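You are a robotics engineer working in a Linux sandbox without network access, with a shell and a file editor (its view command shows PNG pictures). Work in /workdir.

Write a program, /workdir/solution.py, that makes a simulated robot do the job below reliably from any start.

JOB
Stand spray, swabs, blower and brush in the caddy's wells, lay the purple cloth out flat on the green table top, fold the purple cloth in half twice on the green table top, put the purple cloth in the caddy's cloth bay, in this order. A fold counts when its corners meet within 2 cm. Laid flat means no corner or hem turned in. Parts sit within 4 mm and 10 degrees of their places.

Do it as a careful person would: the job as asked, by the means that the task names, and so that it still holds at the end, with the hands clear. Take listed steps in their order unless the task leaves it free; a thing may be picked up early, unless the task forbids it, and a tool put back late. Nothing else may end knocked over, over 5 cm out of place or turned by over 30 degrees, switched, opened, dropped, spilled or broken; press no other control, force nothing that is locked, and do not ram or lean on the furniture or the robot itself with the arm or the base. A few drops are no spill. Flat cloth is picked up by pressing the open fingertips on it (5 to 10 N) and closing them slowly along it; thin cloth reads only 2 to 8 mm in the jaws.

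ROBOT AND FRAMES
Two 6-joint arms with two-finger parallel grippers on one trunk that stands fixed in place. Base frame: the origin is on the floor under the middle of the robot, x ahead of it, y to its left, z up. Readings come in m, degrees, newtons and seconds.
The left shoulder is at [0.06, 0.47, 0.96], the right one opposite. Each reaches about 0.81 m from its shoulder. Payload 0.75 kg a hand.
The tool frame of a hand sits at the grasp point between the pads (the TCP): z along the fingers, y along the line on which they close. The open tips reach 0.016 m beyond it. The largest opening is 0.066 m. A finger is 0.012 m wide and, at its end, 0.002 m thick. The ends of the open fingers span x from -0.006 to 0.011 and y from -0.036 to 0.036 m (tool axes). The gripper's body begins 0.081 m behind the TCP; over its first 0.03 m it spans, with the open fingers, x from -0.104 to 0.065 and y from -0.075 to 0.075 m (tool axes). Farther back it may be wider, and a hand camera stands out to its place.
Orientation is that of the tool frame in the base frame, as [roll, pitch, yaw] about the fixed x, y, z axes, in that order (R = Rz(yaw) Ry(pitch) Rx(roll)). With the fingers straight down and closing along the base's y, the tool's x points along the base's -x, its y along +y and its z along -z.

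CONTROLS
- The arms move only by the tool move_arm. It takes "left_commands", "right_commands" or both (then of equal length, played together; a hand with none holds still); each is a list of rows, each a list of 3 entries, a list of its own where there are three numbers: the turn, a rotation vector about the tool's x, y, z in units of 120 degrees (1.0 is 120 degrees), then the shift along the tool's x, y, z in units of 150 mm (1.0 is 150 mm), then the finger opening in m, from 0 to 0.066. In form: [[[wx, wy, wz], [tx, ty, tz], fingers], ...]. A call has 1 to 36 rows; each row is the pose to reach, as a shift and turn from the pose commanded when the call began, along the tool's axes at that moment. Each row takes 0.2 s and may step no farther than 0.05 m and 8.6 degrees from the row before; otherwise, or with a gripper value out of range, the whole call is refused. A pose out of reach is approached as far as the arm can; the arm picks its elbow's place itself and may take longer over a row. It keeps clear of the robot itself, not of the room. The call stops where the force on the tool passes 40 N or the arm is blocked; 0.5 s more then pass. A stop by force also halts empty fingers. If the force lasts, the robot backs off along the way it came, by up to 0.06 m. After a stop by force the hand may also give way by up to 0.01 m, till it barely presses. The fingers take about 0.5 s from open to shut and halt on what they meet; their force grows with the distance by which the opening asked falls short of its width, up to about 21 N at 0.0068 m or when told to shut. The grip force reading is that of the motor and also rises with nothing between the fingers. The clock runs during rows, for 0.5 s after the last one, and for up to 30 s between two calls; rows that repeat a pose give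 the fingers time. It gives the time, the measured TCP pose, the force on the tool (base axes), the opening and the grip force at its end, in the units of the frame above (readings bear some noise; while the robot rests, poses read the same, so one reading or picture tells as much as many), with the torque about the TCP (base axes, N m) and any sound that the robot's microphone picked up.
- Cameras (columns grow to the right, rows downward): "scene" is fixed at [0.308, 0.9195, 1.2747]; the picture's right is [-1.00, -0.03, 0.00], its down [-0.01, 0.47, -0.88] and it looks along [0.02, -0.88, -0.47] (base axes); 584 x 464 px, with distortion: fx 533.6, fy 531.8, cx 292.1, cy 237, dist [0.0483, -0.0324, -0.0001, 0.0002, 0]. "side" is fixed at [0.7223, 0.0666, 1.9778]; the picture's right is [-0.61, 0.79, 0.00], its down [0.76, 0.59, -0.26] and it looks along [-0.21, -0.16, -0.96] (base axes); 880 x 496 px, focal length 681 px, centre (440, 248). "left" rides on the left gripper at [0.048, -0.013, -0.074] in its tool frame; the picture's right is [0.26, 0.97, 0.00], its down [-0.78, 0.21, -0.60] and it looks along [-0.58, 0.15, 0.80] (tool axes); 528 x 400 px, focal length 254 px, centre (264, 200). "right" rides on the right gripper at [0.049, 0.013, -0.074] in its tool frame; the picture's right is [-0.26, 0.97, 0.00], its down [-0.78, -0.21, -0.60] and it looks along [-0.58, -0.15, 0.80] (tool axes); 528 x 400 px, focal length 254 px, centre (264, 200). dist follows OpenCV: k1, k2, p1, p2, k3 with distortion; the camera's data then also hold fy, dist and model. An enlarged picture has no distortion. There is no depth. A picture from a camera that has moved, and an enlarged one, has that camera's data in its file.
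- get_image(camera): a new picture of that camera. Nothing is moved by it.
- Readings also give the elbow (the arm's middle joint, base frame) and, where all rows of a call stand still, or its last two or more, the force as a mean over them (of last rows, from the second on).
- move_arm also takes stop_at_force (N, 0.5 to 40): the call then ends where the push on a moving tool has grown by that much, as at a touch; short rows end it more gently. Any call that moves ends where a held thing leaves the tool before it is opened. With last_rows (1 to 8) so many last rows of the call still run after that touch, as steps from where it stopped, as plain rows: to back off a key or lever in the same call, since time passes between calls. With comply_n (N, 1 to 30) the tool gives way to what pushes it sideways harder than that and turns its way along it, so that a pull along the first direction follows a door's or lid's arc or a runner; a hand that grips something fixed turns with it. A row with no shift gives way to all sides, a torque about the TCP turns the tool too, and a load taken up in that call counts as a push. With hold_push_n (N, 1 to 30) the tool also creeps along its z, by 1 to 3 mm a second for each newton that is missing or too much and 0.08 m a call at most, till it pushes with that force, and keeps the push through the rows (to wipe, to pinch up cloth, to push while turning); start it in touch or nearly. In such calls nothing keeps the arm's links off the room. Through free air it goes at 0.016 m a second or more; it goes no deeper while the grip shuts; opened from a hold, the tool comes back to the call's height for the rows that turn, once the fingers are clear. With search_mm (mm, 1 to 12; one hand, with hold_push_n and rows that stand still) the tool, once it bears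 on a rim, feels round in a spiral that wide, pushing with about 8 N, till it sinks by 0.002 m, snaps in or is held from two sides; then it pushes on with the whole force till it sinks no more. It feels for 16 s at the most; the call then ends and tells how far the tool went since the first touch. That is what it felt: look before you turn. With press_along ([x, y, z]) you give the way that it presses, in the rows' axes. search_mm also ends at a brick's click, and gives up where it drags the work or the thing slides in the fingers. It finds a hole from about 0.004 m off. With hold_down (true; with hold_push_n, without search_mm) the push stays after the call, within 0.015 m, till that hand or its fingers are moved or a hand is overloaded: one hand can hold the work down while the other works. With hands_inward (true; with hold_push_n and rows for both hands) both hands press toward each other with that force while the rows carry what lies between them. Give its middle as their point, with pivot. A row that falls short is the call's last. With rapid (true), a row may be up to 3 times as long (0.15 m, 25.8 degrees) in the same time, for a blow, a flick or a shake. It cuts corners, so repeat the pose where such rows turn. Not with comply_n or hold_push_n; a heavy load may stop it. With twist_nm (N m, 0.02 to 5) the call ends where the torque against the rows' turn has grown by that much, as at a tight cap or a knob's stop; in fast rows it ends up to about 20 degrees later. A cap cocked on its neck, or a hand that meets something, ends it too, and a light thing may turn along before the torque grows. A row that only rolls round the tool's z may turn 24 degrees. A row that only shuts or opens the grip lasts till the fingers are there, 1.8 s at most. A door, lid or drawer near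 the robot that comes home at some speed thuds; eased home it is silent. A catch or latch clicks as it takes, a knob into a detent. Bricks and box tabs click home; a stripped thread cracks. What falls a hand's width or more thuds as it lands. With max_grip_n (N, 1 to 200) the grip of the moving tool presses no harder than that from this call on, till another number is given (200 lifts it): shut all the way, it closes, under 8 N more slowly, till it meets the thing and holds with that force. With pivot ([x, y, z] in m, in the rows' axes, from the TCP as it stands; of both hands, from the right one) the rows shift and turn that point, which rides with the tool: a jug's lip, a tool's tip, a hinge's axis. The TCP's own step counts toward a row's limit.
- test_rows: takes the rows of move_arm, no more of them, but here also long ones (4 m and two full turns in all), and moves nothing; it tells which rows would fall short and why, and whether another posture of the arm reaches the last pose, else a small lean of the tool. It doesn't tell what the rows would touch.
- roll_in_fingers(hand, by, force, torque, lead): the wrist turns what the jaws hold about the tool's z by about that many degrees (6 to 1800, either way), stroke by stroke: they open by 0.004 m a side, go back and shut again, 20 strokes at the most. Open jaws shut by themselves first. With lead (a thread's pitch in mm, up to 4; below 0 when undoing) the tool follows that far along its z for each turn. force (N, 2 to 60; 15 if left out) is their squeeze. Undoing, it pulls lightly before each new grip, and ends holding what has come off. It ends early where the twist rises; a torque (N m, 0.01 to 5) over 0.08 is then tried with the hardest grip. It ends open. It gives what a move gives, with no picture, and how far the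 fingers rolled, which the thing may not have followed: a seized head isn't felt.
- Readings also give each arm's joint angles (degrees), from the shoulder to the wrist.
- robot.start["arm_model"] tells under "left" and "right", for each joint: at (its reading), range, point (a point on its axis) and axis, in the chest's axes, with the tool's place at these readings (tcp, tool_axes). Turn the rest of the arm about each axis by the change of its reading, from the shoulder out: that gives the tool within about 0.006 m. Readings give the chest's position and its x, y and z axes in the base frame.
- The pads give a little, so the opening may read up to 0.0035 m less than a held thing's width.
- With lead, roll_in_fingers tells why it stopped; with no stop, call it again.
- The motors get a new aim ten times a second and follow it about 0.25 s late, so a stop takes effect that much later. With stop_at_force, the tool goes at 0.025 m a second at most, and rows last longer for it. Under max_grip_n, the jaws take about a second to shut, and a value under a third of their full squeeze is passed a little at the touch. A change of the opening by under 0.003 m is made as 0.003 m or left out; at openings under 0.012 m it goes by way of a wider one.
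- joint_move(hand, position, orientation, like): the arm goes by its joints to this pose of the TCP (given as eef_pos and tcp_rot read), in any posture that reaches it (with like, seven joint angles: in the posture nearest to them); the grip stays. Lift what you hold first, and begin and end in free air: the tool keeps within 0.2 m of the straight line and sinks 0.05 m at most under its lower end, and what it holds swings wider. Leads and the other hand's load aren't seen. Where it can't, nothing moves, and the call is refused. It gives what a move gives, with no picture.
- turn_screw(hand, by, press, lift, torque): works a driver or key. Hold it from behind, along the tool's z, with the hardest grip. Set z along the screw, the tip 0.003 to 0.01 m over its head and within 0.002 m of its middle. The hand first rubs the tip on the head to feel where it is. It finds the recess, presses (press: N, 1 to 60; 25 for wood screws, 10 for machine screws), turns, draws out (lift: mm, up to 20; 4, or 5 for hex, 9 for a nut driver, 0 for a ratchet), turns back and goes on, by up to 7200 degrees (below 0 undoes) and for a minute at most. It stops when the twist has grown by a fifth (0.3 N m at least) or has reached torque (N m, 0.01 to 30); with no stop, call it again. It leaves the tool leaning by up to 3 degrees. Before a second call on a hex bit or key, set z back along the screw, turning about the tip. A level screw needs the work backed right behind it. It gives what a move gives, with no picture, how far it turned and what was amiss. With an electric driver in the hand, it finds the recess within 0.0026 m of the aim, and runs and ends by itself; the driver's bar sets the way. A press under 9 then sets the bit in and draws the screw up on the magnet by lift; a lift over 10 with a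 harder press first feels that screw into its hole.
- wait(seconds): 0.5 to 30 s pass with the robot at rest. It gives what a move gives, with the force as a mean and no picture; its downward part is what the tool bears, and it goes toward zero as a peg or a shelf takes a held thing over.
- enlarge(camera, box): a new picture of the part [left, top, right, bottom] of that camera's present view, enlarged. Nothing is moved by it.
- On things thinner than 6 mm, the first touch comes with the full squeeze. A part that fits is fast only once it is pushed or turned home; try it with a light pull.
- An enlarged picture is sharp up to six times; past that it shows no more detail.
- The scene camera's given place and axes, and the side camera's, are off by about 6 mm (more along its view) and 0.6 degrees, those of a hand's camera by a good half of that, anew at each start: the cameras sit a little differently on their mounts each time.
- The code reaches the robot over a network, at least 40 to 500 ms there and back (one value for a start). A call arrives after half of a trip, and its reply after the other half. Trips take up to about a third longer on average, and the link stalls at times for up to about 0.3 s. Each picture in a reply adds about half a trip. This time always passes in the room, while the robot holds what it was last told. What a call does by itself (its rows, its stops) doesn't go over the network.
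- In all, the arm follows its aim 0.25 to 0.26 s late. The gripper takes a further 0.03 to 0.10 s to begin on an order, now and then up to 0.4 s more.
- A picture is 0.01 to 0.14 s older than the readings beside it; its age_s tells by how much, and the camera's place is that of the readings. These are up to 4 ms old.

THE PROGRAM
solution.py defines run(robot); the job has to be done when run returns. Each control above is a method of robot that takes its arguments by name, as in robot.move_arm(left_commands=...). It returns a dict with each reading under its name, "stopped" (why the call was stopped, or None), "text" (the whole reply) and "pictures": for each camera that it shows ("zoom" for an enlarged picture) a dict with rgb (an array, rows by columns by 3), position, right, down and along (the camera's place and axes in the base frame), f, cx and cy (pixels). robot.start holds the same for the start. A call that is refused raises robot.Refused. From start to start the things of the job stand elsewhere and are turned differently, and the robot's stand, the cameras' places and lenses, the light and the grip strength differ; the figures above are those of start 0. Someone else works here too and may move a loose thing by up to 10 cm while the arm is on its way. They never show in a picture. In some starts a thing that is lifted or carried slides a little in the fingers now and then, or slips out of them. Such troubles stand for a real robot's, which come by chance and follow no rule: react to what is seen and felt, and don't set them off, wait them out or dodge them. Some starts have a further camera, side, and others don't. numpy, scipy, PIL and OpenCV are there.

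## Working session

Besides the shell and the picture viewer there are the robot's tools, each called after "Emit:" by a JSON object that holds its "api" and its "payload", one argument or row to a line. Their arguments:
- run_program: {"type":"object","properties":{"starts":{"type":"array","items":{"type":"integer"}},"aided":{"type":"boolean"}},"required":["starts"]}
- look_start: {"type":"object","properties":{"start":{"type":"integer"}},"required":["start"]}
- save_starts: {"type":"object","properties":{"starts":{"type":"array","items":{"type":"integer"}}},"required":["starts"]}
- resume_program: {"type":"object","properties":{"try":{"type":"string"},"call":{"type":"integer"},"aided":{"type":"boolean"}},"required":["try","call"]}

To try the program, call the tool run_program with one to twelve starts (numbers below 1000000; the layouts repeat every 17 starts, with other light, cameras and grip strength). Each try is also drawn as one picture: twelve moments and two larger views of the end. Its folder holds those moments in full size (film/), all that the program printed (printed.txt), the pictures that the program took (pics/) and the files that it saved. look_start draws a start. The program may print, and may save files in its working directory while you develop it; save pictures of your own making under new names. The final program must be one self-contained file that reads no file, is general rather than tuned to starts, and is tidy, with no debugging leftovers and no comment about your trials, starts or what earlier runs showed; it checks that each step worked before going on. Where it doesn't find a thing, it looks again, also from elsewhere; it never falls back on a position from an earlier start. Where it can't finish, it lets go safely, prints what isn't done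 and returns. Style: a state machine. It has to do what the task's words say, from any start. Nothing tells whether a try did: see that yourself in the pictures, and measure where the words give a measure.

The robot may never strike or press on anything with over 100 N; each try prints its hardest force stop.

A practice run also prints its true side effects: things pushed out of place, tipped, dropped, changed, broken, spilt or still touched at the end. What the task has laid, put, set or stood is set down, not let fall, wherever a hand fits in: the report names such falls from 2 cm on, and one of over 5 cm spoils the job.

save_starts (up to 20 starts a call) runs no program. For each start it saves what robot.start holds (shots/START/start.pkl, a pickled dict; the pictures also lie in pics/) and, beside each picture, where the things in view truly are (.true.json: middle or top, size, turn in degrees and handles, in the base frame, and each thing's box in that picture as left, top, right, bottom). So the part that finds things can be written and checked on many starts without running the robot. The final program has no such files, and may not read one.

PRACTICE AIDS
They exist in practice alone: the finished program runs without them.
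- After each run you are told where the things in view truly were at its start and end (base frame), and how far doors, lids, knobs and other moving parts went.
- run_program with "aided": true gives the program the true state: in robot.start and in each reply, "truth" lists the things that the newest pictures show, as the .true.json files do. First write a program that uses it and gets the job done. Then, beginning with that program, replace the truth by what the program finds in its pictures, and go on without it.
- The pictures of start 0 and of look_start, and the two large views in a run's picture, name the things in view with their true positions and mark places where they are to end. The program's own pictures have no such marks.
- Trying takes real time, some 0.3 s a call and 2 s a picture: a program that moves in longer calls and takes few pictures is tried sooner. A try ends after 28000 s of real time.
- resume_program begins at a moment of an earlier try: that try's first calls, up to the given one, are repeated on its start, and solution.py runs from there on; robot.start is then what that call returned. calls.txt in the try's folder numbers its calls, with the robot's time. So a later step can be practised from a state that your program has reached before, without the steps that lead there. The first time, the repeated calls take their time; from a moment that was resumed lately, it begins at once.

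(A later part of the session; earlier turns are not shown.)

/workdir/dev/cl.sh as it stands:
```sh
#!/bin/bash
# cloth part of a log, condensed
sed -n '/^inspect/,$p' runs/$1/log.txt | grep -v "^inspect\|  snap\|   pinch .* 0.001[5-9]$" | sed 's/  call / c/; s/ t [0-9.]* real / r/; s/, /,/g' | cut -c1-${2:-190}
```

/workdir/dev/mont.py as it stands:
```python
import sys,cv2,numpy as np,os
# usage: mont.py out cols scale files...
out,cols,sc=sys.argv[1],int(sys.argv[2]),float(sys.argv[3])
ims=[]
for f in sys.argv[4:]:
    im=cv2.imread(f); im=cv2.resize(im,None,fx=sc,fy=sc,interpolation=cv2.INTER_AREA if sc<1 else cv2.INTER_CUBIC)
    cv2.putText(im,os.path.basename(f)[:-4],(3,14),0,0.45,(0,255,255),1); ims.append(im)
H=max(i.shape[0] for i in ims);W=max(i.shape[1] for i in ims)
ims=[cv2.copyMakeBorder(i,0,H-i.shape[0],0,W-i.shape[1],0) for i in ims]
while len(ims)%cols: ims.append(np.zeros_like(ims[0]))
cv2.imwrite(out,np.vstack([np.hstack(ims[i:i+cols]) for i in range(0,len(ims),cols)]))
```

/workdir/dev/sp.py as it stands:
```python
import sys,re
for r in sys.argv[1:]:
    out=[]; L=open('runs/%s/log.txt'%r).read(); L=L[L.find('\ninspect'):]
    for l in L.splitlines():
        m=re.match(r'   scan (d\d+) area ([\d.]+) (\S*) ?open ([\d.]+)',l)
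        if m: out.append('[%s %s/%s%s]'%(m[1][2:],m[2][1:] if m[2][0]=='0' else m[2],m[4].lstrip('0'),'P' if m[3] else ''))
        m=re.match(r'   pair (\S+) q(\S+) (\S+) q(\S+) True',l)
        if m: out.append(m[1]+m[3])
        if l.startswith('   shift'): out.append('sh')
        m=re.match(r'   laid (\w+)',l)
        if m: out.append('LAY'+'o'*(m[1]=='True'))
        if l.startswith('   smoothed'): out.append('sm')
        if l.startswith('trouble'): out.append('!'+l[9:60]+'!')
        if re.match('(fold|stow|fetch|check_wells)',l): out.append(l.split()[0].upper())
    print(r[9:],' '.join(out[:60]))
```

View /workdir/dev/m.png

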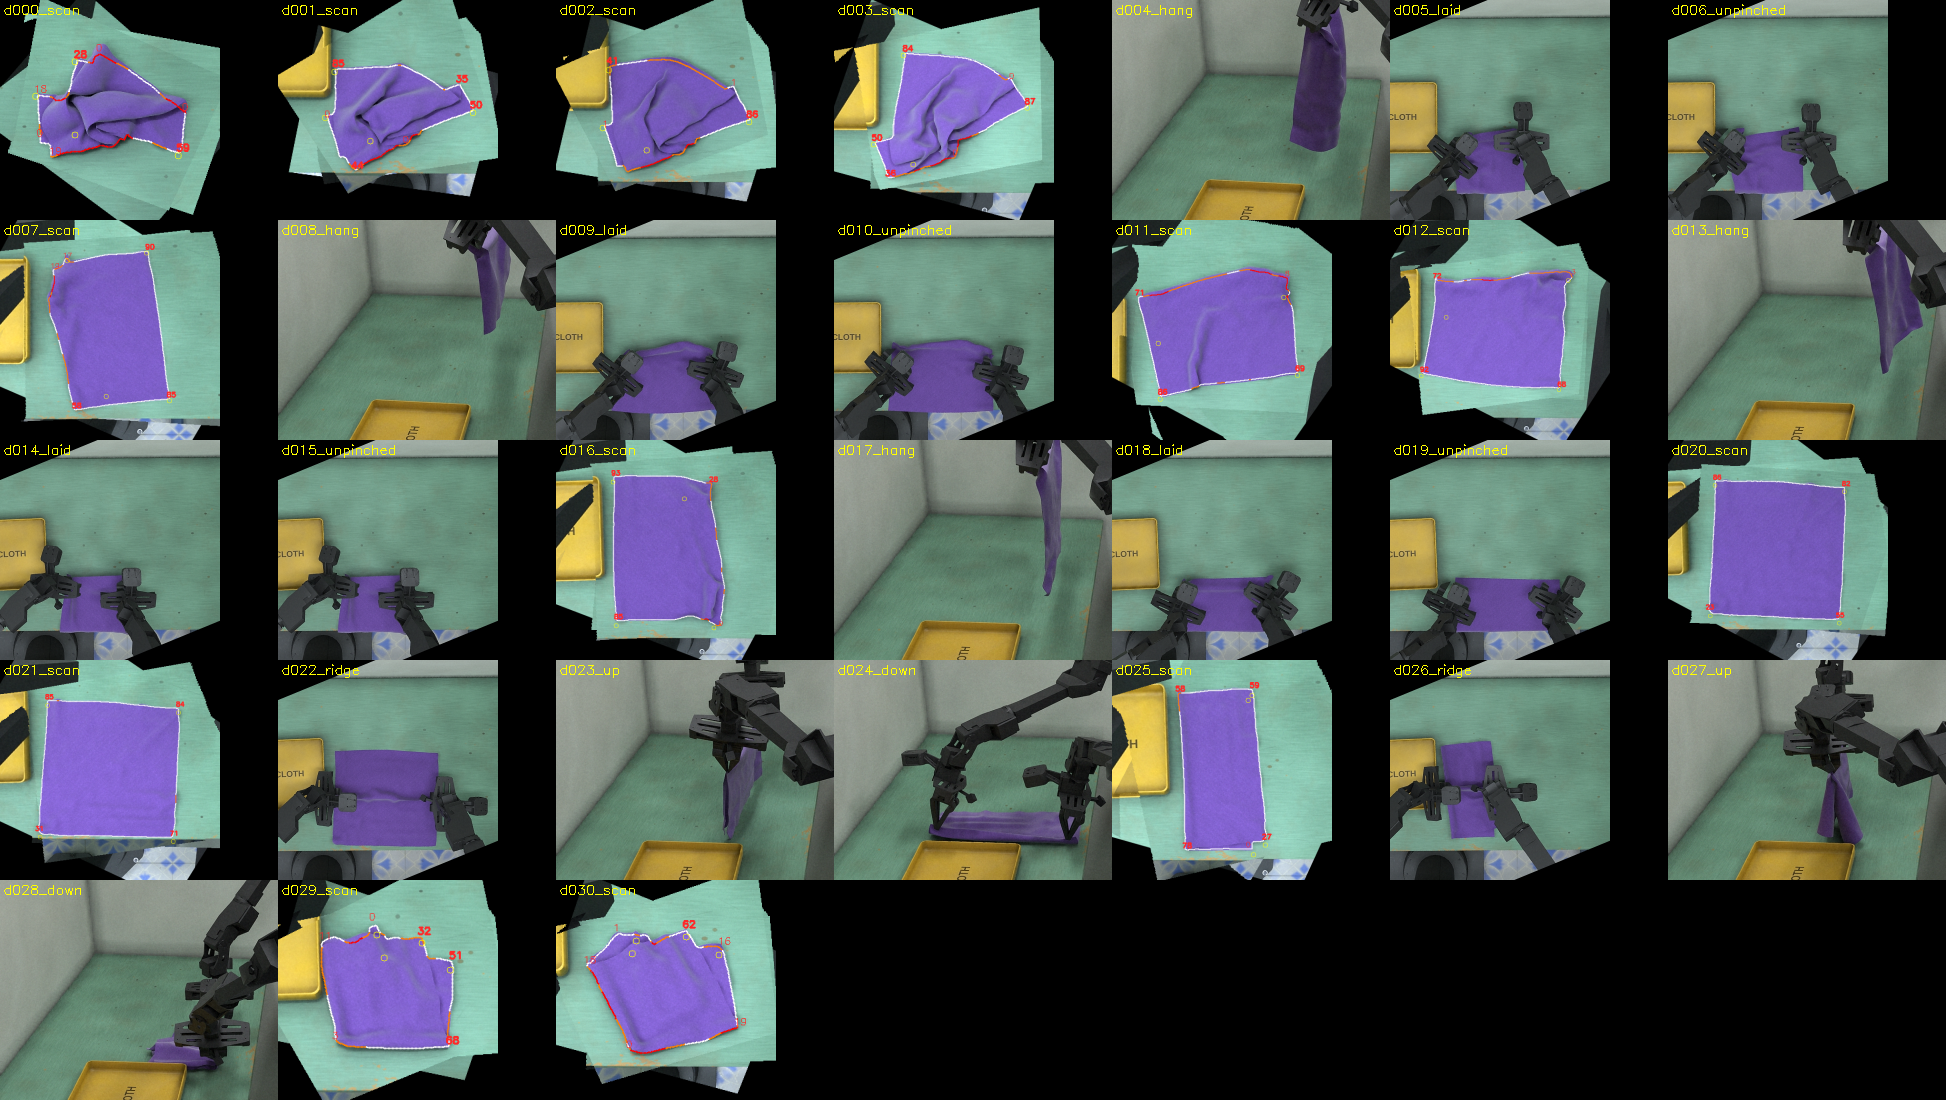

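```bash
cd /workdir && python dev/sp.py $(cd runs; ls -d 084_start*) 2>&1 | sed 's/\(![^!]*!\)\( \1\)*/\1/g' | cut -c1-700; dev/cl.sh 084_start18 230 | tail -n 50
```

```text
17 [00 .24/.25] sh [01 .27/.28] #3+1#2+2 LAY !the right hand's way leads out of its reach!
18 [00 .23/.24] sh [01 .25/.26] sh [02 .31/.31] sh [03 .39/.39] #1+52#3+4 LAY [07 .69/.67] #1+72#0+36 LAY [11 .66/.64] sh [12 .78/.75] #2+6#1+89 LAYo [16 .75/.73] #3+10#2+11 LAY [20 1.01/.97] FOLD [21 1.00/.97] [25 .53/.52] FOLD [29 .30/.29] sh [30 .31/.31] #3+70#0+12
19 [00 .17/.19] sh [01 .19/.21] #3+23#2+5 LAY [05 .78/.76] sh [06 .78/.76] sh [07 .85/.83] sh [08 .91/.89] #0+6#3+55 LAYo [12 .75/.73] sh [13 .77/.75] #1+6#0+8 LAY [17 .99/.95] FOLD [18 .97/.94] !a hand got no hold of the cloth! [20 .96/.92] sh [21 .95/.92] sm [22 .94/.91] #2+5#1+4 LAY [26 .96/.93] sm [27 .97/.93] sh [28 .98/.95] #3+5#2+10 LAY [32 .99/.96] FOLD !a hand got no hold of the cloth! [34 .95/.91] sh [35 .98/.95] sm [36 .98/.95] #0+4#3+5
20 [00 .23/.24] sh [01 .26/.27] #0+9#3+2 LAY !the right hand was stopped on its way (the right ha!
21 
22 [00 .20/.22] sh [01 .22/.23] sh [02 .22/.23] #3+19#2+1 LAYo [06 .76/.74] sh [07 .76/.73] sh [08 .81/.79] #0+3#3+5 LAY [12 .91/.89] #1+4#0+3 LAY [16 1.00/.96] FOLD !a hand got no hold of the cloth! [18 .99/.95] FOLD !a hand got no hold of the cloth! [20 .96/.92] #2+4#1+4 LAY !the right hand's way leads out of its reach!
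23 [00 .20/.21] sh [01 .23/.24] #0+1#3+72 LAY [05 .73/.71] #1+2#0+4 LAY [09 .99/.96] sm [10 .98/.96] sm [11 .98/.95] FOLD [12 .98/.95] [16 .50/.49] FOLD [20 .26/.26] STOW [24 .26/.26] CHECK_WELLS
25 [00 .25/.27] sh [01 .27/.28] sh [02 .32/.34] #0+6#2+84 LAY [06 .82/.81] sh [07 .88/.85] #0+6#3+119 LAYo !the right hand was stopped on its way (the right ha! !the right hand's way leads out of its reach!
27 [00 .17/.19] sh [01 .19/.2] sh [02 .19/.2] #3+2#2+1 LAY !the right hand was stopped on its way (the right ha! !the right hand's way leads out of its reach!
29 [00 .22/.24] sh [01 .26/.27] #0+3#3+48 LAYo !the right hand's way leads out of its reach!
30 [00 .20/.22] sh [01 .23/.24] #0+1#3+65 LAY [05 .76/.74] sh [06 .82/.81] sh [07 .83/.82] #1+2#0+1 LAY [11 .98/.95] FOLD [12 .98/.96] [16 .51/.49] FOLD [20 .27/.26] STOW [24 .26/.26] CHECK_WELLS !the right hand was stopped on its way (stopped in r!
31 [00 .25/.26] sh [01 .28/.29] #0+4#3+87 LAY [05 .76/.75] #1+5#0+14 LAY [09 .96/.93] sm sm [10 .96/.93] #2+5#1+49 LAY [14 .81/.78] #3+56#2+33 LAY [18 .68/.66] #0+7#3+56 LAY [22 .77/.75] #1+70#0+4 LAY [26 .86/.83] sh [27 .92/.89] sm sm sm [28 .92/.89] sm sm [29 .91/.88] sh [30 .93/.9] #2+16#1+61 LAY [34 .88/.85] sm sm [35 .85/.82] #3+75#2+4 LAY
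   scan d011 area 0.66  open 0.64 [[605,-349,1],[512,-91,1],[398,-96,1],[446,-376,1]]
     sheet [317,202,284,236] fill 0.97 lacks [34,-1,-1,0] raised [6,1,2,3] at [453,-377] pairs [114,161,274,285,293,328]
spread c293 r25.9
   pair #2+5 q0.87 #1+102 q0.72 False
   shift [ -0.08   0.01 -15.  ]
   scan d012 area 0.78  open 0.75 [[591,-365,1],[508,-86,1],[373,-30,1],[342,-345,1]]
     sheet [212,314,282,297] fill 1.00 lacks [-9,0,12,-3] raised [1,1,1,4] at [331,-346] pairs [146,250,291,307,317,400]
spread c306 r27.0
   pair #2+6 q0.92 #1+89 q0.73 True
   pinch right [ 0.565 -0.07 ] yaw 83 lean 30 0.0063
   stretch 0.151 0.152
   laid True short 0.185 t 622.6
   scan d016 area 0.75  open 0.73 [[300,-270,6],[584,-205,2],[620,-48,1],[304,-55,1]]
     sheet [318,251,315,208] fill 1.00 lacks [2,4,1,9] raised [1,2,2,5] at [321,-302] pairs [161,215,291,316,317,390]
spread c341 r32.2
   pair #3+10 q0.86 #2+11 q0.94 True
   stretch 0.243 0.255
   laid False short 0.192 t 715.6
   scan d020 area 1.01  open 0.97 [[309,-78,1],[291,-381,1],[600,-393,1],[616,-89,1]]
     sheet [317,308,312,306] fill 1.00 lacks [3,6,5,5] raised [1,1,0,1] at [299,-382] pairs [304,304,307,309,430,436]
fold c382 r37.2
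   scan d021 area 1.00  open 0.97 [[279,-51,1],[269,-360,1],[568,-372,1],[585,-68,1]]
   nearer [-0.0314  0.0252] misfit 0.0038
     sheet [315,315,301,306] fill 1.01 lacks [2,7,4,4] raised [1,0,1,1] at [279,-361] pairs [299,305,307,309,430,432]
      sure left 0 25
   ridge (array([ 2.6,-3.5, 7.1]),'yaw -92 lean 30 slope 0.001',array([-1.1, 1.8,10.5])) (array([-1. , 0. , 4.4]),'yaw -92 lean 0 slope -0.003',array([-3.4,-1.4, 8.9]))
         (array([ 2.5,-3.7,11.6]),0.0018,array([-6.3, 7.2, 3.1])) (array([-1.5,-0.3, 7.3]),0.0021,array([-1. ,-0.1, 0. ]))
   widths [0.0018,0.0021]
   scan d025 area 0.53  open 0.52 [[306,-224,1],[612,-197,2],[602,-189,2],[286,-200,2]]
     sheet [151,320,165,329] fill 1.00 lacks [4,0,-1,15] raised [0,4,2,1] at [298,-228] pairs [13,31,298,307,316,326]
fold c434 r40.9
      sure left 2 46
   ridge (array([ 3.6,-1.9, 8. ]),'yaw -88 lean 37 slope 0.004',array([-2. , 2.1,10.8])) (array([0.6,1.7,4.2]),'yaw -88 lean 0 slope 0.002',array([-3.8,-2.7, 9.9]))
         (array([ 4.3,-1.5,12.5]),0.0021,array([-10. ,  9.7,  4. ])) (array([1.1,4.1,8.7]),0.0088,array([-3.3,-2.5, 1.6]))
   widths [0.0021,0.0088]
   scan d029 area 0.30  open 0.29 [[451,-218,13],[492,-176,1],[504,-109,11],[470,-120,1]]
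     sheet [205,163,163,164] fill 0.97 lacks [27,9,5,1] raised [3,4,4,2] at [336,-214] pairs [37,60,60,69,101,121]
spread c476 r44.6
   pair #0+13 q0.51 #0+112 q0.68 False
   pair #2+81 q0.12 #0+13 q0.51 False
   shift [-0.03 -0.05 15.  ]
   scan d030 area 0.31  open 0.31 [[444,-255,13],[471,-206,1],[465,-131,8],[446,-125,1]]
     sheet [211,196,166,153] fill 0.93 lacks [16,33,6,7] raised [3,1,8,6] at [326,-286] pairs [21,57,76,85,126,131]
spread c489 r45.4
   pair #3+145 q0.00 #3+70 q0.18 False
   pair #3+70 q0.18 #0+12 q0.16 True
   pinch left [ 0.42  -0.092] yaw -22 lean 30 0.0042
   pinch right [ 0.441 -0.234] yaw 8 lean 10 0.0021
   stretch 0.290 0.300
END TIMEUP
```

```bash
cd /workdir && for s in 23 30; do echo == $s; sed -n '/^fold/,$p' runs/084_start$s/log.txt | grep -v "^inspect" | sed 's/  call / c/; s/ t [0-9.]* real / r/; s/, /,/g; s/array//g' | cut -c1-230 | head -48; done; python dev/mont.py dev/m.png 7 0.5 $(ls runs/084_start23/d01[2-9]*.png runs/084_start23/d02*.png runs/084_start30/d01[2-9]*.png runs/084_start30/d02*.png)
```

```text
== 23
fold c292 r24.5
   scan d012 area 0.98  open 0.95 [[573,-373,9],[600,-72,1],[298,-40,1],[274,-337,21]]
   nearer [-0.0118 -0.0173] misfit 0.0035
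     sheet [302,307,315,307] fill 0.99 lacks [5,1,15,5] raised [3,0,5,2] at [257,-344] pairs [299,302,302,304,421,432]
      sure left 0 24
   ridge (([ 1.2,-1.8, 6.2]),'yaw -97 lean 37 slope 0.003',([ 1.3,-2.4,10.4])) (([-0.2, 2.4, 0.4]),'yaw -97 lean 0 slope 0.002',([-3.5,-1.1, 8.1]))
         (([ 3.2,-2.2, 9.3]),0.0017,([ 4.4,-4.6, 0.6])) (([-1. , 2.2, 4.2]),0.0015,([-1.9,-0.1,-0.3]))
  snap 13 ridge [[0.549,-0.379,0.748],[0.583,-0.071,0.741],[0.3,-0.038,0.741],[0.275,-0.343,0.761]] 0.91 0.761 {}
  snap 14 up [[0.428,-0.367,0.767],[0.44,-0.06,0.758],[0.44,-0.058,0.757],[0.394,-0.356,0.764]] 0.08 0.918 {}
   widths [0.0017,0.0015]
  snap 15 down [[0.584,-0.191,0.741],[0.271,-0.212,0.741],[0.268,-0.214,0.741],[0.567,-0.19,0.768]] 0.45 0.778 {}
   scan d016 area 0.50  open 0.49 [[591,-186,1],[278,-213,1],[276,-215,1],[574,-185,28]]
     sheet [159,315,148,311] fill 1.00 lacks [8,-1,-1,1] raised [6,2,1,4] at [274,-210] pairs [3,32,298,301,314,316]
fold c339 r28.7
      sure left 0 23
   ridge (([ 0.6,-2.4, 5.4]),'yaw -86 lean 30 slope 0.003',([ 2.6,-2.2, 8.9])) (([0.1,1.6,2.5]),'yaw -86 lean 20 slope 0.002',([-3.1,-0.8, 9.3]))
         (([ 0.7,-1.7, 9.2]),0.0024,([-2.6, 3.9, 1.8])) (([-0.7, 4. , 6.7]),0.0029,([-4.7,-3.3, 1.3]))
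  snap 17 ridge [[0.556,-0.192,0.741],[0.295,-0.205,0.741],[0.292,-0.207,0.741],[0.539,-0.191,0.767]] 0.41 0.772 {}
  snap 18 up [[0.428,-0.206,0.778],[0.421,-0.191,0.776],[0.416,-0.196,0.777],[0.456,-0.195,0.79]] 0.08 0.934 {}
   widths [0.0024,0.0029]
  snap 19 down [[0.432,-0.199,0.741],[0.426,-0.189,0.741],[0.414,-0.197,0.741],[0.427,-0.192,0.771]] 0.23 0.784 {}
   scan d020 area 0.26  open 0.26 [[441,-198,1],[434,-188,1],[422,-196,1],[435,-190,31]]
     sheet [156,156,159,156] fill 1.01 lacks [4,3,5,2] raised [5,2,6,4] at [287,-214] pairs [12,14,19,30,32,33]
stow c374 r32.7
      sure left 0 26
   ridge (([-1.1,-0.1, 5. ]),'yaw -87 lean 20 slope 0.078',([ 0.4,-1.4, 9.8])) (([-2.8,-2.7, 4.4]),'yaw 96 lean 43 slope -0.076',([ 0. ,-2.2,16.8]))
   !! move_arm stopped in row 2 (right hand): the force on the tool passed its limit at 40 N (the readings are from after the []
        cut short at [0.0179,0.0321] [([ 1.6,-2.5, 0.8]),([3. ,2.1,0.5])]
   !! move_arm stopped in row 2 (right hand): the held thing left the tool; the commanded pose is now the measured one []
        cut short at [0.017,0.0163] [([ 0.2,-2.7, 3. ]),([-1.4,-0.2, 2.9])]
         (([-1.4,-3.6, 7.9]),0.0027,([-2.6, 6.2, 0.6])) (([-5.2, 4. ,10.2]),0.0029,([-1. , 0.2, 0. ]))
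  snap 21 ridge [[0.414,-0.199,0.741],[0.409,-0.19,0.741],[0.4,-0.199,0.741],[0.402,-0.19,0.772]] 0.23 0.773 {}
  snap 22 up [[0.293,-0.213,0.776],[0.294,-0.196,0.773],[0.295,-0.2,0.774],[0.322,-0.205,0.788]] 0.08 0.929 {}
   widths [0.0026,0.0031]
  snap 23 down [[0.529,-0.006,0.745],[0.526,0.008,0.745],[0.523,0.005,0.745],[0.517,0.007,0.779]] 0.23 0.784 {}
check_bay c405 r36.2
   scan d024 area 0.26  open 0.26 [[537,-3,5],[534,11,5],[531,8,5],[524,9,40]]
     sheet [171,154,156,151] fill 0.99 lacks [7,15,10,3] raised [4,5,4,3] at [389,-16] pairs [4,13,14,36,36,39]
   beyond bay -0.0106 [ 0.4534  0.1397 -0.0012]
check_wells c413 r36.5
   seated? 0.13 [10.4  6.2  0.7] 0.0 true [  1   1 -18] 0
   seated? 0.34 [ 1.3 -0.  -1.4] 0.0 true [  1  -1 -18] 0
   seated? 0.52 [-0.7 -0.4  1.3] 0.0 true [ -1   1 -18] 0
   seated? 0.33 [ 0.2  1.  -1.7] 0.0 true [  0   1 -18] 0
   seated? 0.0 [0. 0. 0.] 0.0 true [  1   1 -18] 0
   seated? 0.0 [0. 0. 0.] 0.0 true [  1   1 -18] 0
   seated? 0.34 [0.7 0.1 1.9] 0.0 true [  1   1 -18] 0
next_thing c421 r36.8
== 30
fold c272 r23.7
   scan d012 area 0.98  open 0.96 [[633,-316,9],[656,-19,1],[344,-4,1],[326,-305,3]]
   nearer [-0.045 -0.004] misfit 0.0031
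     sheet [313,312,308,296] fill 1.00 lacks [3,11,3,-1] raised [1,4,1,2] at [326,-306] pairs [297,302,307,312,425,436]
      sure left 0 17
   ridge (([ 1.1,-1.4, 7. ]),'yaw -94 lean 37 slope 0.005',([ 3. ,-1.5, 8.4])) (([ 0.9,-0.3, 0.1]),'yaw -94 lean 0 slope 0.003',([-4.5,-2.1, 9.1]))
         (([-0.3,-2. ,11.5]),0.0016,([-3.8, 3.8, 2. ])) (([-1. ,-0.3, 3.3]),0.0019,([-4.1,-1. , 2.1]))
  snap 13 ridge [[0.614,-0.324,0.749],[0.636,-0.014,0.741],[0.349,-0.005,0.741],[0.33,-0.308,0.743]] 0.91 0.756 {}
  snap 14 up [[0.489,-0.32,0.768],[0.507,-0.013,0.756],[0.477,-0.017,0.76],[0.48,-0.317,0.761]] 0.1 0.919 {}
   widths [0.0016,0.0019]
  snap 15 down [[0.664,-0.138,0.741],[0.356,-0.162,0.741],[0.36,-0.161,0.742],[0.663,-0.154,0.749]] 0.47 0.786 {}
   scan d016 area 0.51  open 0.49 [[669,-134,1],[361,-160,1],[366,-159,2],[667,-150,9]]
     sheet [156,315,153,309] fill 1.01 lacks [1,-1,1,3] raised [4,2,1,2] at [362,-162] pairs [5,18,301,304,306,309]
fold c321 r28.3
      sure left 3 17
   ridge (([ 2.1,-1.5, 7.3]),'yaw -87 lean 37 slope 0.005',([ 3.9,-1.3, 9.9])) (([ 0.5,-0.2, 1. ]),'yaw -87 lean 0 slope 0.004',([ 6.2, 4.8,11.4]))
         (([-0. ,-0.7, 8.8]),0.0024,([-8.6, 6.2, 1.6])) (([-0.7, 2. , 5.7]),0.0024,([-11. , -6.9,  1.9]))
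  snap 17 ridge [[0.65,-0.122,0.744],[0.383,-0.16,0.741],[0.389,-0.159,0.742],[0.64,-0.144,0.743]] 0.42 0.772 {}
  snap 18 up [[0.515,-0.127,0.757],[0.496,-0.159,0.779],[0.495,-0.158,0.786],[0.51,-0.158,0.781]] 0.06 0.934 {}
   widths [0.0024,0.0024]
  snap 19 down [[0.544,-0.126,0.748],[0.513,-0.153,0.741],[0.494,-0.157,0.75],[0.528,-0.154,0.744]] 0.23 0.786 {}
   scan d020 area 0.27  open 0.26 [[551,-124,8],[520,-151,1],[501,-155,10],[534,-153,4]]
     sheet [162,156,157,174] fill 1.00 lacks [15,-1,1,2] raised [1,1,2,2] at [379,-161] pairs [14,21,34,34,42,59]
stow c355 r32.8
      sure left 0 16
   ridge (([ 1.7,-1.2, 5.9]),'yaw -90 lean 20 slope 0.081',([-3.1, 3.6, 9.4])) (([-0.2,-0.2, 5.4]),'yaw 93 lean 43 slope -0.082',([-1.6,-3.2,14.6]))
         (([20.2,-2.6,11.1]),0.0024,([-2.8, 3.8, 2.7])) (([12.3, 3.7, 6.6]),0.0024,([-1.5,-1. ,-0.5]))
  snap 21 ridge [[0.543,-0.129,0.746],[0.511,-0.158,0.742],[0.492,-0.16,0.75],[0.52,-0.157,0.751]] 0.24 0.767 {}
  snap 22 up [[0.416,-0.123,0.754],[0.399,-0.158,0.774],[0.397,-0.154,0.785],[0.412,-0.158,0.776]] 0.06 0.926 {}
   widths [0.0024,0.0024]
  snap 23 down [[0.623,0.07,0.752],[0.571,0.03,0.76],[0.565,0.034,0.758],[0.603,0.047,0.755]] 0.23 0.776 {}
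check_bay c381 r36.2
   scan d024 area 0.26  open 0.26 [[631,72,12],[579,31,19],[573,35,17],[611,49,13]]
     sheet [178,151,155,168] fill 0.96 lacks [31,-3,1,-1] raised [2,1,4,10] at [472,40] pairs [7,30,37,41,67,69]
   beyond bay -0.0010 [0.5565 0.1914 0.0007]
check_wells c389 r36.6
   seated? 0.3 [10.4  7.9 -3.8] 0.0 true [  1  -1 -18] 0
   seated? 0.37 [ 0.7 -0.8  0.6] 0.0 true [  1  -1 -18] 0
   seated? 0.65 [0.4 0.1 1. ] 0.0 true [  0  -1 -18] 0
   seated? 0.35 [-0.4  2.8 -3.6] 0.0 true [  0   1 -18] 0
   seated? 0.12 [ 3.6  0.4 -2.1] 0.0 true [  1  -1 -18] 0
   seated? 0.0 [0. 0. 0.] 0.0 true [  1  -1 -18] 0
   seated? 0.35 [ 4.7 -5.  -5.6] 0.0 true [  1  -1 -18] 0
next_thing c397 r36.8
seek spray call 397 r36.8
   notice 
   notice 
   notice 
```

View /workdir/dev/m.png

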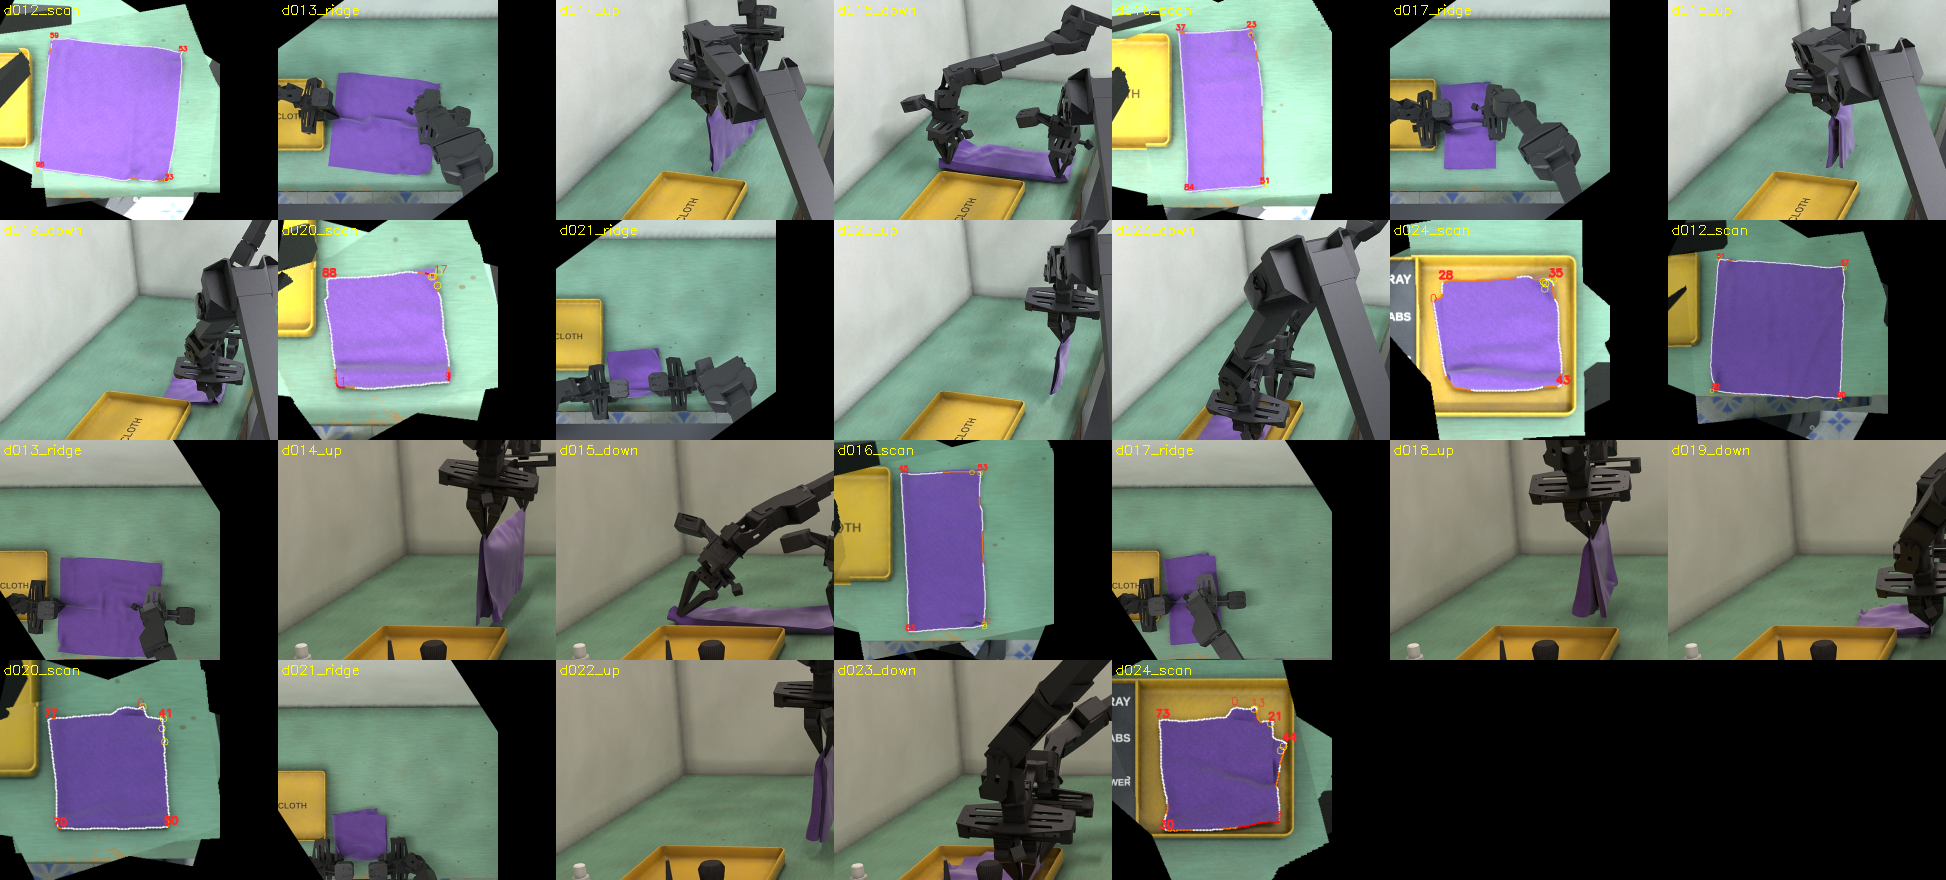

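```bash
cd /workdir && ls -t exp | head -60 | tr '\n' ' '; echo; ls runs | sed 's/_start.*//' | uniq -c | awk '{printf "%s:%s ",$2,$1}'; echo; sed -n '/def second_grips/,/def last_grips/p;/def fold_again/,/def stow/p' /tmp/src_ctx15/h_fold.py; cat exp/r1.py exp/r2.py exp/res.py
```

```text
var.py T.py q3.py q2.py q1.py q0.py res.py p7.py full.py p6.py r2.py r1.py p5.py p4.py p3.py p2.py p1.py t1.py r.py common.py s1.py three.py e14.py i4.py i3.py i2.py i1.py e13.py two.py e12.py e11.py e10.py e9.py e8.py e7.py e6.py e5.py e5lib.py e4.py e3.py e2.py e1.py 
003:1 004:3 005:2 006:2 007:1 008:1 009:1 010:1 011:1 012:1 013:1 014:1 015:1 016:1 017:1 018:1 019:1 020:1 021:1 022:1 023:3 024:3 025:4 026:2 027:1 028:1 029:1 030:1 031:1 032:1 033:1 034:1 035:1 036:1 037:1 038:1 039:1 040:1 041:1 042:1 043:1 044:1 045:1 046:1 047:1 048:1 049:12 050:2 051:12 052:2 053:1 054:1 055:1 056:1 057:1 058:1 059:1 060:1 061:1 062:1 063:1 064:1 065:1 066:1 067:1 068:1 069:1 070:1 071:1 072:1 073:1 074:1 075:1 076:1 077:12 078:1 079:1 080:1 081:1 082:1 083:1 084:12 
    def fold_again(self, sheet):
        """Lifts the strip's near end, draws the far end within reach and lays the one on the other."""
        hands = self.hands
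        sheet, poses = self.within_reach(sheet, self.edge_grips)
        side = sheet.side_facing(direction(180))
        start, along = sheet.on_side(side + 1, 0), unit(sheet.on_side(side + 2) - sheet.on_side(side))
        half = sheet.sides[(side + 1) % 4] / 2
        hands.pinch_ridge(poses, self.AROUND)
        aside = [pose.tip[:2] - start - (self.BITE - self.AROUND / 2) * along for pose in poses]
        axes, radius = [arm.pose.R for arm in self.arms.values()], half - self.BITE

        def over(corner, ahead, height):
            return hands.both_aloft([at(corner + offset + ahead * along, TABLE_Z + height) for offset in aside], axes)

        way = [over(start, 0.015, 0.05), over(start, -0.01, 0.11), over(start, -0.03, radius), over(start, 0.02, radius)]
        DEV.way(self, way)  # DEV
        hands.together(way)
        goal = self.far_corner(start + (half + 0.02) * along, along)
        DEV.snap("up", "scene"); DEV.show("   corner", goal, goal - start, [a.width for a in self.arms.values()])  # DEV
        arc = [over(goal, radius * share - half, radius * rise) for share, rise in ((0.4, 0.8), (0.7, 0.52), (0.9, 0.25))]
        end = over(goal, -self.BITE, 0.012)
        DEV.way(self, arc + [end])  # DEV
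        hands.together(arc[:2])
        for arm in self.arms.values():
            arm.aim = arm.read
        hands.together([arc[2], end])
        DEV.snap("down", "scene"); DEV.show("   placed", *[((a.pose.tip - p.tip) * 1e3).round(1) for a, p in zip(self.arms.values(), end)])  # DEV
        self.site.rig.set_fingers(dict.fromkeys(HANDS, 0.02), rows=2)
        DEV.snap("open", "scene")  # DEV
        self.site.rig.follow({hand: poses for hand, *poses in zip(HANDS, over(goal, -0.01, 0.03), over(goal, -0.01, 0.09))}, 0.02)
        hands.middle = goal - half / 2 * along + np.mean(aside, 0)
        for offset in aside[::-1]:
            hands.smooth(goal + offset - 0.056 * along, along)
            DEV.snap("smoothed", "scene")  # DEV

    def stow(self, sheet):
def run(robot): dev_resume(robot,1,5)
def run(robot): dev_resume(robot,2,3)
# resumed job: FOLDS = folds done so far, STEPS = how many states to run
def dev_resume(robot,folds,steps):
    robot=Spy(robot); site=dev_site(robot); DEV.t0=_time.time(); DEV.trail=['inspect']
    job=Job.__new__(Job); Job.__init__.__globals__['Site'],keep=(lambda rig:site),Site
    Job.__init__.__globals__['Rig'],keep2=(lambda r:None),Rig
    job.__init__(robot); Job.__init__.__globals__['Site']=keep; Job.__init__.__globals__['Rig']=keep2
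    for n in SHAPES: site.things[n]=Thing(n,site.caddy.well(n,Caddy.FLOOR_Z)); job.stocker.seated.append(n)
    DEV.job=job; job.folds=folds; robot.get_image(camera='scene'); job.hands.middle=DEV.mine(site,DEV.truth['purple cloth']['centre'])[:2]
    def hook(job,state):
        DEV.trail.append(state.__name__)
        if len(DEV.trail)>steps+1: raise TimeUp()
        print(state.__name__,'call',DEV.calls,'real %.1f'%((_time.time()-DEV.t0)/60))
    DEV.state=hook
    try: job.run(job.inspect)
    except TimeUp: pass
```

```bash
cd /workdir && for r in runs/07[89]_* runs/08[0-3]_*; do echo "== $r"; (cat $r/log.txt 2>/dev/null || cat $r/printed.txt) | sed 's/, /,/g; s/array//g' | grep -v "^inspect" | cut -c1-200 | head -24; done
```

```text
== runs/078_start11
   scan d000 area 0.51  open 0.5 [[304,-166,2],[611,-150,2],[624,-147,1],[306,-163,1]]
     sheet [151,317,156,317] fill 1.01 lacks [2,-2,0,0] raised [1,2,2,1] at [311,-165] pairs [4,13,305,307,318,321]
fold call 11 real 0.5
      sure left 1 17
      miss left [-0.3 -2.4  2.7] -0.001
      miss right [ 0.6 -1.3  1.2] -0.002
   ridge (([ 1.9,-0.4, 7.1]),'yaw -88 lean 30 slope 0.052',([-2. , 5.4,12. ])) (([-0.1, 1.7, 3.3]),'yaw -87 lean 10 slope 0.048',([-1.8,-2.2, 8.6]))
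   !! move_arm stopped in row 2 (right hand): the held thing left the tool; the commanded pose is now the measured one []
        cut short at [0.0359,0.0347] [([ 1.7,-1.4, 3.3]),([1. ,0.4,4.8])]
  snap 1 ridge [[0.315,-0.162,0.752],[0.596,-0.164,0.742],[0.608,-0.161,0.741],[0.316,-0.158,0.741]] 0.48 0.757 {}
      hover [-1.1  1.5  0.3] [-0.5 -0.2  2.1]
      hover [-1.2  1.8  0.8] [-0.4  0.   2.3]
      hover [-0.2  1.   2.5] [-0.2  0.1  2.4]
         (([-2.4,-1.6, 8.9]),0.0149,([-2.4, 3.5,-1.3])) (([-3.6, 2.4, 5.9]),0.0145,([-2.7,-2.9,-1.5]))
         (([-2.4,-3.2,10.3]),0.0031,([-0.7,-0.1, 0.3])) (([-3.3, 2.6, 6.2]),0.0074,([-1.6,-1.2, 0.8]))
  snap 2 ridge [[0.318,-0.16,0.755],[0.595,-0.164,0.742],[0.608,-0.161,0.741],[0.313,-0.154,0.741]] 0.47 0.759 {}
  snap 5 up [[0.33,-0.154,0.87],[0.49,-0.181,0.742],[0.505,-0.181,0.741],[0.317,-0.067,0.768]] 0.34 0.877 {}
   corner [ 0.5069 -0.1793] [ 0.1961 -0.0145] [0.0031,0.0016]
  snap 6 down [[0.467,-0.17,0.755],[0.494,-0.181,0.742],[0.508,-0.18,0.741],[0.378,-0.081,0.751]] 0.26 0.765 {}
   placed [-0.4 -2.1  0.5] [0.7 1.1 1.3]
  snap 7 open [[0.479,-0.177,0.752],[0.493,-0.182,0.742],[0.508,-0.181,0.741],[0.378,-0.081,0.75]] 0.26 0.768 {}
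  snap 8 smoothed [[0.492,-0.181,0.741],[0.488,-0.18,0.742],[0.5,-0.18,0.741],[0.377,-0.075,0.749]] 0.27 0.771 {}
  snap 9 smoothed [[0.491,-0.174,0.741],[0.487,-0.173,0.742],[0.5,-0.173,0.741],[0.376,-0.07,0.747]] 0.26 0.761 {}
   scan d010 area 0.27  open 0.26 [[489,-171,1],[485,-170,2],[498,-170,1],[374,-68,7]]
== runs/079_start11
[[304,-166,2],[611,-150,2],[624,-147,1],[306,-163,1]]
      miss right [ 0.8 -1.5 -0.5] -0.008
   touch w 0.0498 [ 318.3 -146.8    3.6] slope -0.053 [-2.5 -2.4 10.4] [[304,-166,3],[611,-150,2],[624,-147,1],[306,-163,1]]
   w42 w 0.0423 [ 314.5 -146.7    3. ] slope -0.045 [-4.7 -4.7 14.5] [[298,-165,3],[607,-152,2],[620,-149,1],[303,-163,1]]
   w34 w 0.0341 [ 316.1 -146.4    3.1] slope -0.048 [-2.6 -1.5 11.7] [[297,-165,2],[600,-156,2],[613,-153,1],[300,-163,1]]
   w25 w 0.0243 [ 315.9 -146.6    3.1] slope -0.052 [-2.7 -1.9 11.7] [[302,-164,2],[599,-157,2],[612,-154,1],[303,-162,1]]
   w15 w 0.0144 [ 318.  -146.1    3.5] slope -0.053 [-1.4  0.  10.3] [[307,-163,1],[596,-158,2],[608,-155,1],[308,-157,0]]
      hover [-1.6 -2.9  1.1]
      hover [-0.3 -2.9  2.2]
   hover w 0.0143 [ 317.7 -148.9    5.7] slope -0.033 [-1.8 -3.6 -1. ] [[307,-166,6],[596,-158,2],[608,-155,1],[309,-159,3]]
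   shut w 0.0021 [ 317.5 -147.5    6. ] slope -0.031 [-3.  -1.8  1. ] [[315,-167,7],[596,-158,2],[608,-155,1],[316,-158,3]]
   up20 w 0.0021 [ 315.4 -150.4   19.6] slope -0.021 [-0.2 -0.3 -5.5] [[313,-170,21],[596,-157,2],[608,-155,1],[314,-161,17]]
   up50 w 0.0021 [ 315.1 -150.3   49.8] slope -0.020 [-0.6 -0.5 -5.7] [[312,-170,51],[591,-157,2],[606,-153,1],[313,-161,47]]
real 1.7
== runs/080_start11
{'gap': 0.044} [[304,-166,2],[611,-150,2],[624,-147,1],[306,-163,1]]
      miss left [-1.  -0.4  0.1] 0.004
      miss right [ 1.7 -1.8  1. ] 0.001
      miss right [2.3 2.5 2. ] -0.005
      miss right [ 0.   1.3 -0.6] 0.001
[(([ 1.4,-1.6, 6.1]),-88.2820691064658),(([2.7,0.6,4.4]),-88.2820691064658)]
   w15 w 0.0146 [ 465.3 -135.     4.2] slope 0.003 [-1.8 -0.7 11.3] [[324,-170,2],[595,-150,2],[607,-150,1],[322,-165,1]]
      hover [-1.8  2.1  0.1] [-2.7 -1.9  0.9]
      hover [-1.8  2.4  0.5] [-2.5 -1.5  2.2]
      hover [-0.4  1.5  3.2] [-2.3 -1.4  2.3]
   shut w 0.0024 [ 463.7 -136.2    7.1] slope -0.020 [-5.3 -3.1  2.1] [[332,-174,1],[577,-161,1],[605,-152,1],[318,-159,1]]
[0.0023,0.0024]
   up w 0.0024 [ 458.9 -136.9   13.4] slope -0.039 [ 2.4  3.5 -6.1] [[329,-174,1],[573,-161,1],[601,-152,1],[316,-159,1]]
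  snap 3 up [[0.44,-0.186,0.785],[0.468,-0.168,0.78],[0.467,-0.165,0.759],[0.444,-0.161,0.76]] 0.07 0.922 {}
   widths [0.0023,0.0024]
  snap 4 down [[0.329,-0.185,0.741],[0.332,-0.172,0.741],[0.315,-0.171,0.741],[0.311,-0.165,0.743]] 0.23 0.783 {}
  snap 5 end [[0.33,-0.185,0.741],[0.332,-0.172,0.741],[0.315,-0.171,0.741],[0.312,-0.165,0.743]] 0.27 0.765 {}
[[328,-183,1],[330,-170,1],[313,-169,1],[310,-163,3]] [7,13,17,21,21,27]
real 3.8
== runs/081_start11
{'gap': 0.044,'steps': [0.029,0.015,'h',0.0115,0.008,0.005,0.0018]} [[304,-166,2],[611,-150,2],[624,-147,1],[306,-163,1]]
      miss left [-0.4 -0.7  1. ] 0.001
      miss right [ 3.2 -0.9  1.5] -0.004
      miss right [0.9 2.2 1.2] -0.004
down w [0.0438,0.044] F [0.1,0.5] z [np.float64(6.0),np.float64(4.2)] near T/B [0 0 0] [0 0 0] far [-1  1  0] [0 0 0] top 0.754
0.029 w [0.0291,0.0273] F [1.0,2.1] z [np.float64(6.0),np.float64(4.4)] near T/B [ 8 -2  0] [ 7 -1  0] far [-10  -1   0] [-10  -4   0] top 0.756
0.015 w [0.0143,0.015] F [0.1,0.0] z [np.float64(6.1),np.float64(4.6)] near T/B [18 -2 -1] [9 2 0] far [-16   0   0] [-18  -5   0] top 0.759
      hover [-1.5  3.2  0.3] [-1.2 -0.6  0.3]
      hover [-1.7  3.7  0.9] [-2.1 -1.   1.3]
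      hover [0.1 2.3 4.5] [0.7 1.1 5.4]
h w [0.0146,0.0152] F [0.1,0.0] z [np.float64(10.6),np.float64(10.0)] near T/B [16 -2 -1] [7 3 0] far [-16   1   0] [-18  -4   0] top 0.762
0.0115 w [0.0116,0.0112] F [0.0,0.0] z [np.float64(10.5),np.float64(10.4)] near T/B [16 -2 -1] [7 3 0] far [-16   1   0] [-18  -4   0] top 0.762
0.008 w [0.0083,0.0084] F [0.1,0.0] z [np.float64(10.4),np.float64(10.3)] near T/B [15 -1 -1] [7 3 0] far [-16   1   0] [-18  -4   0] top 0.762
0.005 w [0.0042,0.0042] F [0.6,0.0] z [np.float64(10.0),np.float64(10.3)] near T/B [15 -1 -1] [7 3 0] far [-16   1   0] [-18  -4   0] top 0.761
0.0018 w [0.0022,0.0022] F [32.1,2.7] z [np.float64(9.8),np.float64(10.2)] near T/B [15 -1 -1] [7 3 0] far [-16   1   0] [-18  -4   0] top 0.761
up2 w [0.0022,0.0022] F [31.8,2.5] z [np.float64(13.3),np.float64(17.0)] near T/B [14 -1 -1] [5 3 0] far [-18   5   0] [-19   1   0] top 0.769
up8 w [0.0022,0.0022] F [32.3,2.7] z [np.float64(71.2),np.float64(77.4)] near T/B [40  1 -1] [32  5  0] far [-53   1   0] [-54  -4   0] top 0.828
up16 w [0.0022,0.0022] F [31.6,2.4] z [np.float64(150.6),np.float64(156.6)] near T/B [131   0   8] [123  24   0] far [-140   -5   15] [-136   14    0] top 0.906
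real 3.3
== runs/082_start11
{'gap': 0.052,'steps': [0.036,0.022,0.0151,'h',0.0105,0.0062,0.0019]} [[304,-166,2],[611,-150,2],[624,-147,1],[306,-163,1]]
      miss left [-1.6 -1.3  0.1] 0.001
      miss right [ 1.  -2.1 -0.7] 0.001
down w [0.0518,0.052] F [0.1,0.2] z [6.1,4.4] near T/B [0 0 0] [0 0 0] far [-1  0  0] [0 0 0] top 0.754
0.036 w [0.0364,0.0355] F [0.0,0.1] z [6.2,4.4] near T/B [10 -1  0] [10 -2  0] far [-9  0  0] [-10  -2   0] top 0.758
0.022 w [0.0217,0.0219] F [0.1,0.0] z [6.2,4.4] near T/B [17 -2  0] [17 -3  0] far [-16   2   0] [-16  -1   0] top 0.759
0.0151 w [0.0152,0.0135] F [0.1,2.5] z [6.2,4.4] near T/B [18  0  0] [18 -1  0] far [-18   0   0] [-17  -2   0] top 0.758
      hover [-1.1  2.4  0.1] [-1.1 -1.4  0.4]
      hover [-1.2  2.5  1.3] [-1.2 -0.9  2.2]
      hover [0.4 1.6 3.8] [-1.  -0.8  2.2]
h w [0.0154,0.0161] F [0.0,0.0] z [9.9,6.6] near T/B [17  0  0] [17  0  0] far [-18   0   0] [-17  -2   0] top 0.761
0.0105 w [0.0104,0.011] F [5.1,2.8] z [10.2,6.7] near T/B [17  4  0] [16  3  0] far [-18   0   0] [-16  -2   0] top 0.762
0.0062 w [0.0072,0.008] F [11.5,26.1] z [10.5,6.7] near T/B [19  2  0] [19  1  0] far [-18   3   0] [-16   2   0] top 0.761
0.0019 w [0.0053,0.008] F [20.5,25.9] z [11.0,6.8] near T/B [20  3  0] [19  2  0] far [-16  11   0] [-14  10   0] top 0.763
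up2 w [0.0029,0.008] F [6.1,26.5] z [15.4,14.0] near T/B [18  6  0] [17  5  0] far [-21  14   0] [-18  14   0] top 0.767
  snap 0 up [[0.441,-0.164,0.774],[0.474,-0.148,0.77],[0.498,-0.074,0.741],[0.413,-0.083,0.741]] 0.1 0.922 {}
   widths [0.0029,0.008]
  snap 1 down [[0.317,-0.167,0.741],[0.312,-0.148,0.741],[0.257,-0.047,0.739],[0.261,-0.055,0.75]] 0.29 0.781 {}
  snap 2 end [[0.317,-0.167,0.741],[0.312,-0.148,0.741],[0.257,-0.047,0.739],[0.26,-0.056,0.75]] 0.32 0.766 {}
[[315,-165,1],[310,-146,1],[255,-45,-1],[258,-54,10]] [15,20,106,115,125,134]
real 4.1
== runs/083_start11
{'gap': 0.06,'steps': [0.046,0.032,0.018,'h',0.012,0.006,0],'close': (0.046,0.032,0.018,0)} [[304,-166,2],[611,-150,2],[624,-147,1],[306,-163,1]]
[(-88.2820691064658,np.float64(29.999999999999996)),(-88.2820691064658,np.float64(10.000000000000012))]
      miss left [ 1.1 -1.6  3.2] -0.009
      miss right [ 0.7 -0.4  0.1] 0.006
down w [0.0598,0.06] F [0.1,0.0] z [6.1,4.2] near T/B [0 0 0] [0 0 0] far [-1  0  0] [0 0 0] top 0.754
0.046 w [0.0461,0.0456] F [0.1,0.1] z [6.2,4.3] near T/B [8 1 0] [9 0 0] far [-9  0  0] [-9 -1  0] top 0.759
   w0.046 w 0.0456 [ 460.9 -128.7    4.3] slope -0.001 [-4.7 -4.2 10.4] [[312,-165,2],[602,-150,2],[615,-148,1],[315,-163,1]]
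0.032 w [0.0321,0.0316] F [0.0,0.1] z [6.1,4.1] near T/B [15  1  0] [15  0  0] far [-16   0   0] [-16  -1   0] top 0.764
   w0.032 w 0.0316 [ 460.3 -128.9    4.1] slope -0.003 [-4.4 -4.   8.5] [[319,-165,2],[595,-150,2],[608,-148,1],[321,-163,1]]
0.018 w [0.0181,0.0179] F [0.0,0.5] z [6.0,4.1] near T/B [21  2  0] [21  1  0] far [-22   1   0] [-23  -1   0] top 0.766
   w0.018 w 0.0179 [ 461.2 -128.7    4.1] slope 0.001 [ 2.2  1.3 10.2] [[325,-164,2],[589,-149,2],[601,-148,1],[327,-162,1]]
      hover [-1.4  2.7  0.3] [-2.6 -1.3  1. ]
      hover [-1.5  3.2  1.2] [-2.1 -0.8  3.1]
      hover [-0.4  2.   4.2] [-1.3 -0.1  4.3]
h w [0.0181,0.0176] F [0.1,0.1] z [10.3,8.4] near T/B [20  2  0] [21  2  0] far [-22   1   0] [-23  -1   0] top 0.769
0.012 w [0.0113,0.0117] F [7.2,0.0] z [11.2,8.9] near T/B [20  2  0] [20  2  0] far [-23   2   0] [-24   0   0] top 0.77
0.006 w [0.0096,0.0059] F [22.1,0.2] z [11.7,8.9] near T/B [22  0  0] [23  0  0] far [-32  -4   0] [-32  -6   0] top 0.771
0 w [0.0085,0.0027] F [33.1,33.1] z [11.6,8.9] near T/B [22  0  0] [23 -1  0] far [-32  -4   0] [-32  -7   0] top 0.772
   w0 w 0.0027 [ 461.1 -129.1    8.9] slope -0.013 [-3.5 -2.1  1.5] [[326,-166,2],[579,-154,2],[592,-154,1],[329,-164,1]]
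up2 w [0.0083,0.0027] F [33.8,33.1] z [15.0,14.6] near T/B [22  0  0] [22 -1  0] far [-39  -5   0] [-40  -8   0] top 0.778
  snap 4 up [[0.438,-0.175,0.779],[0.469,-0.161,0.785],[0.46,-0.171,0.781],[0.44,-0.172,0.78]] 0.05 0.932 {}
   widths [0.0083,0.0027]
  snap 5 down [[0.325,-0.177,0.743],[0.333,-0.162,0.741],[0.33,-0.172,0.741],[0.326,-0.176,0.742]] 0.22 0.791 {}
  snap 6 end [[0.326,-0.177,0.743],[0.334,-0.162,0.741],[0.331,-0.173,0.741],[0.327,-0.176,0.742]] 0.26 0.763 {}
```

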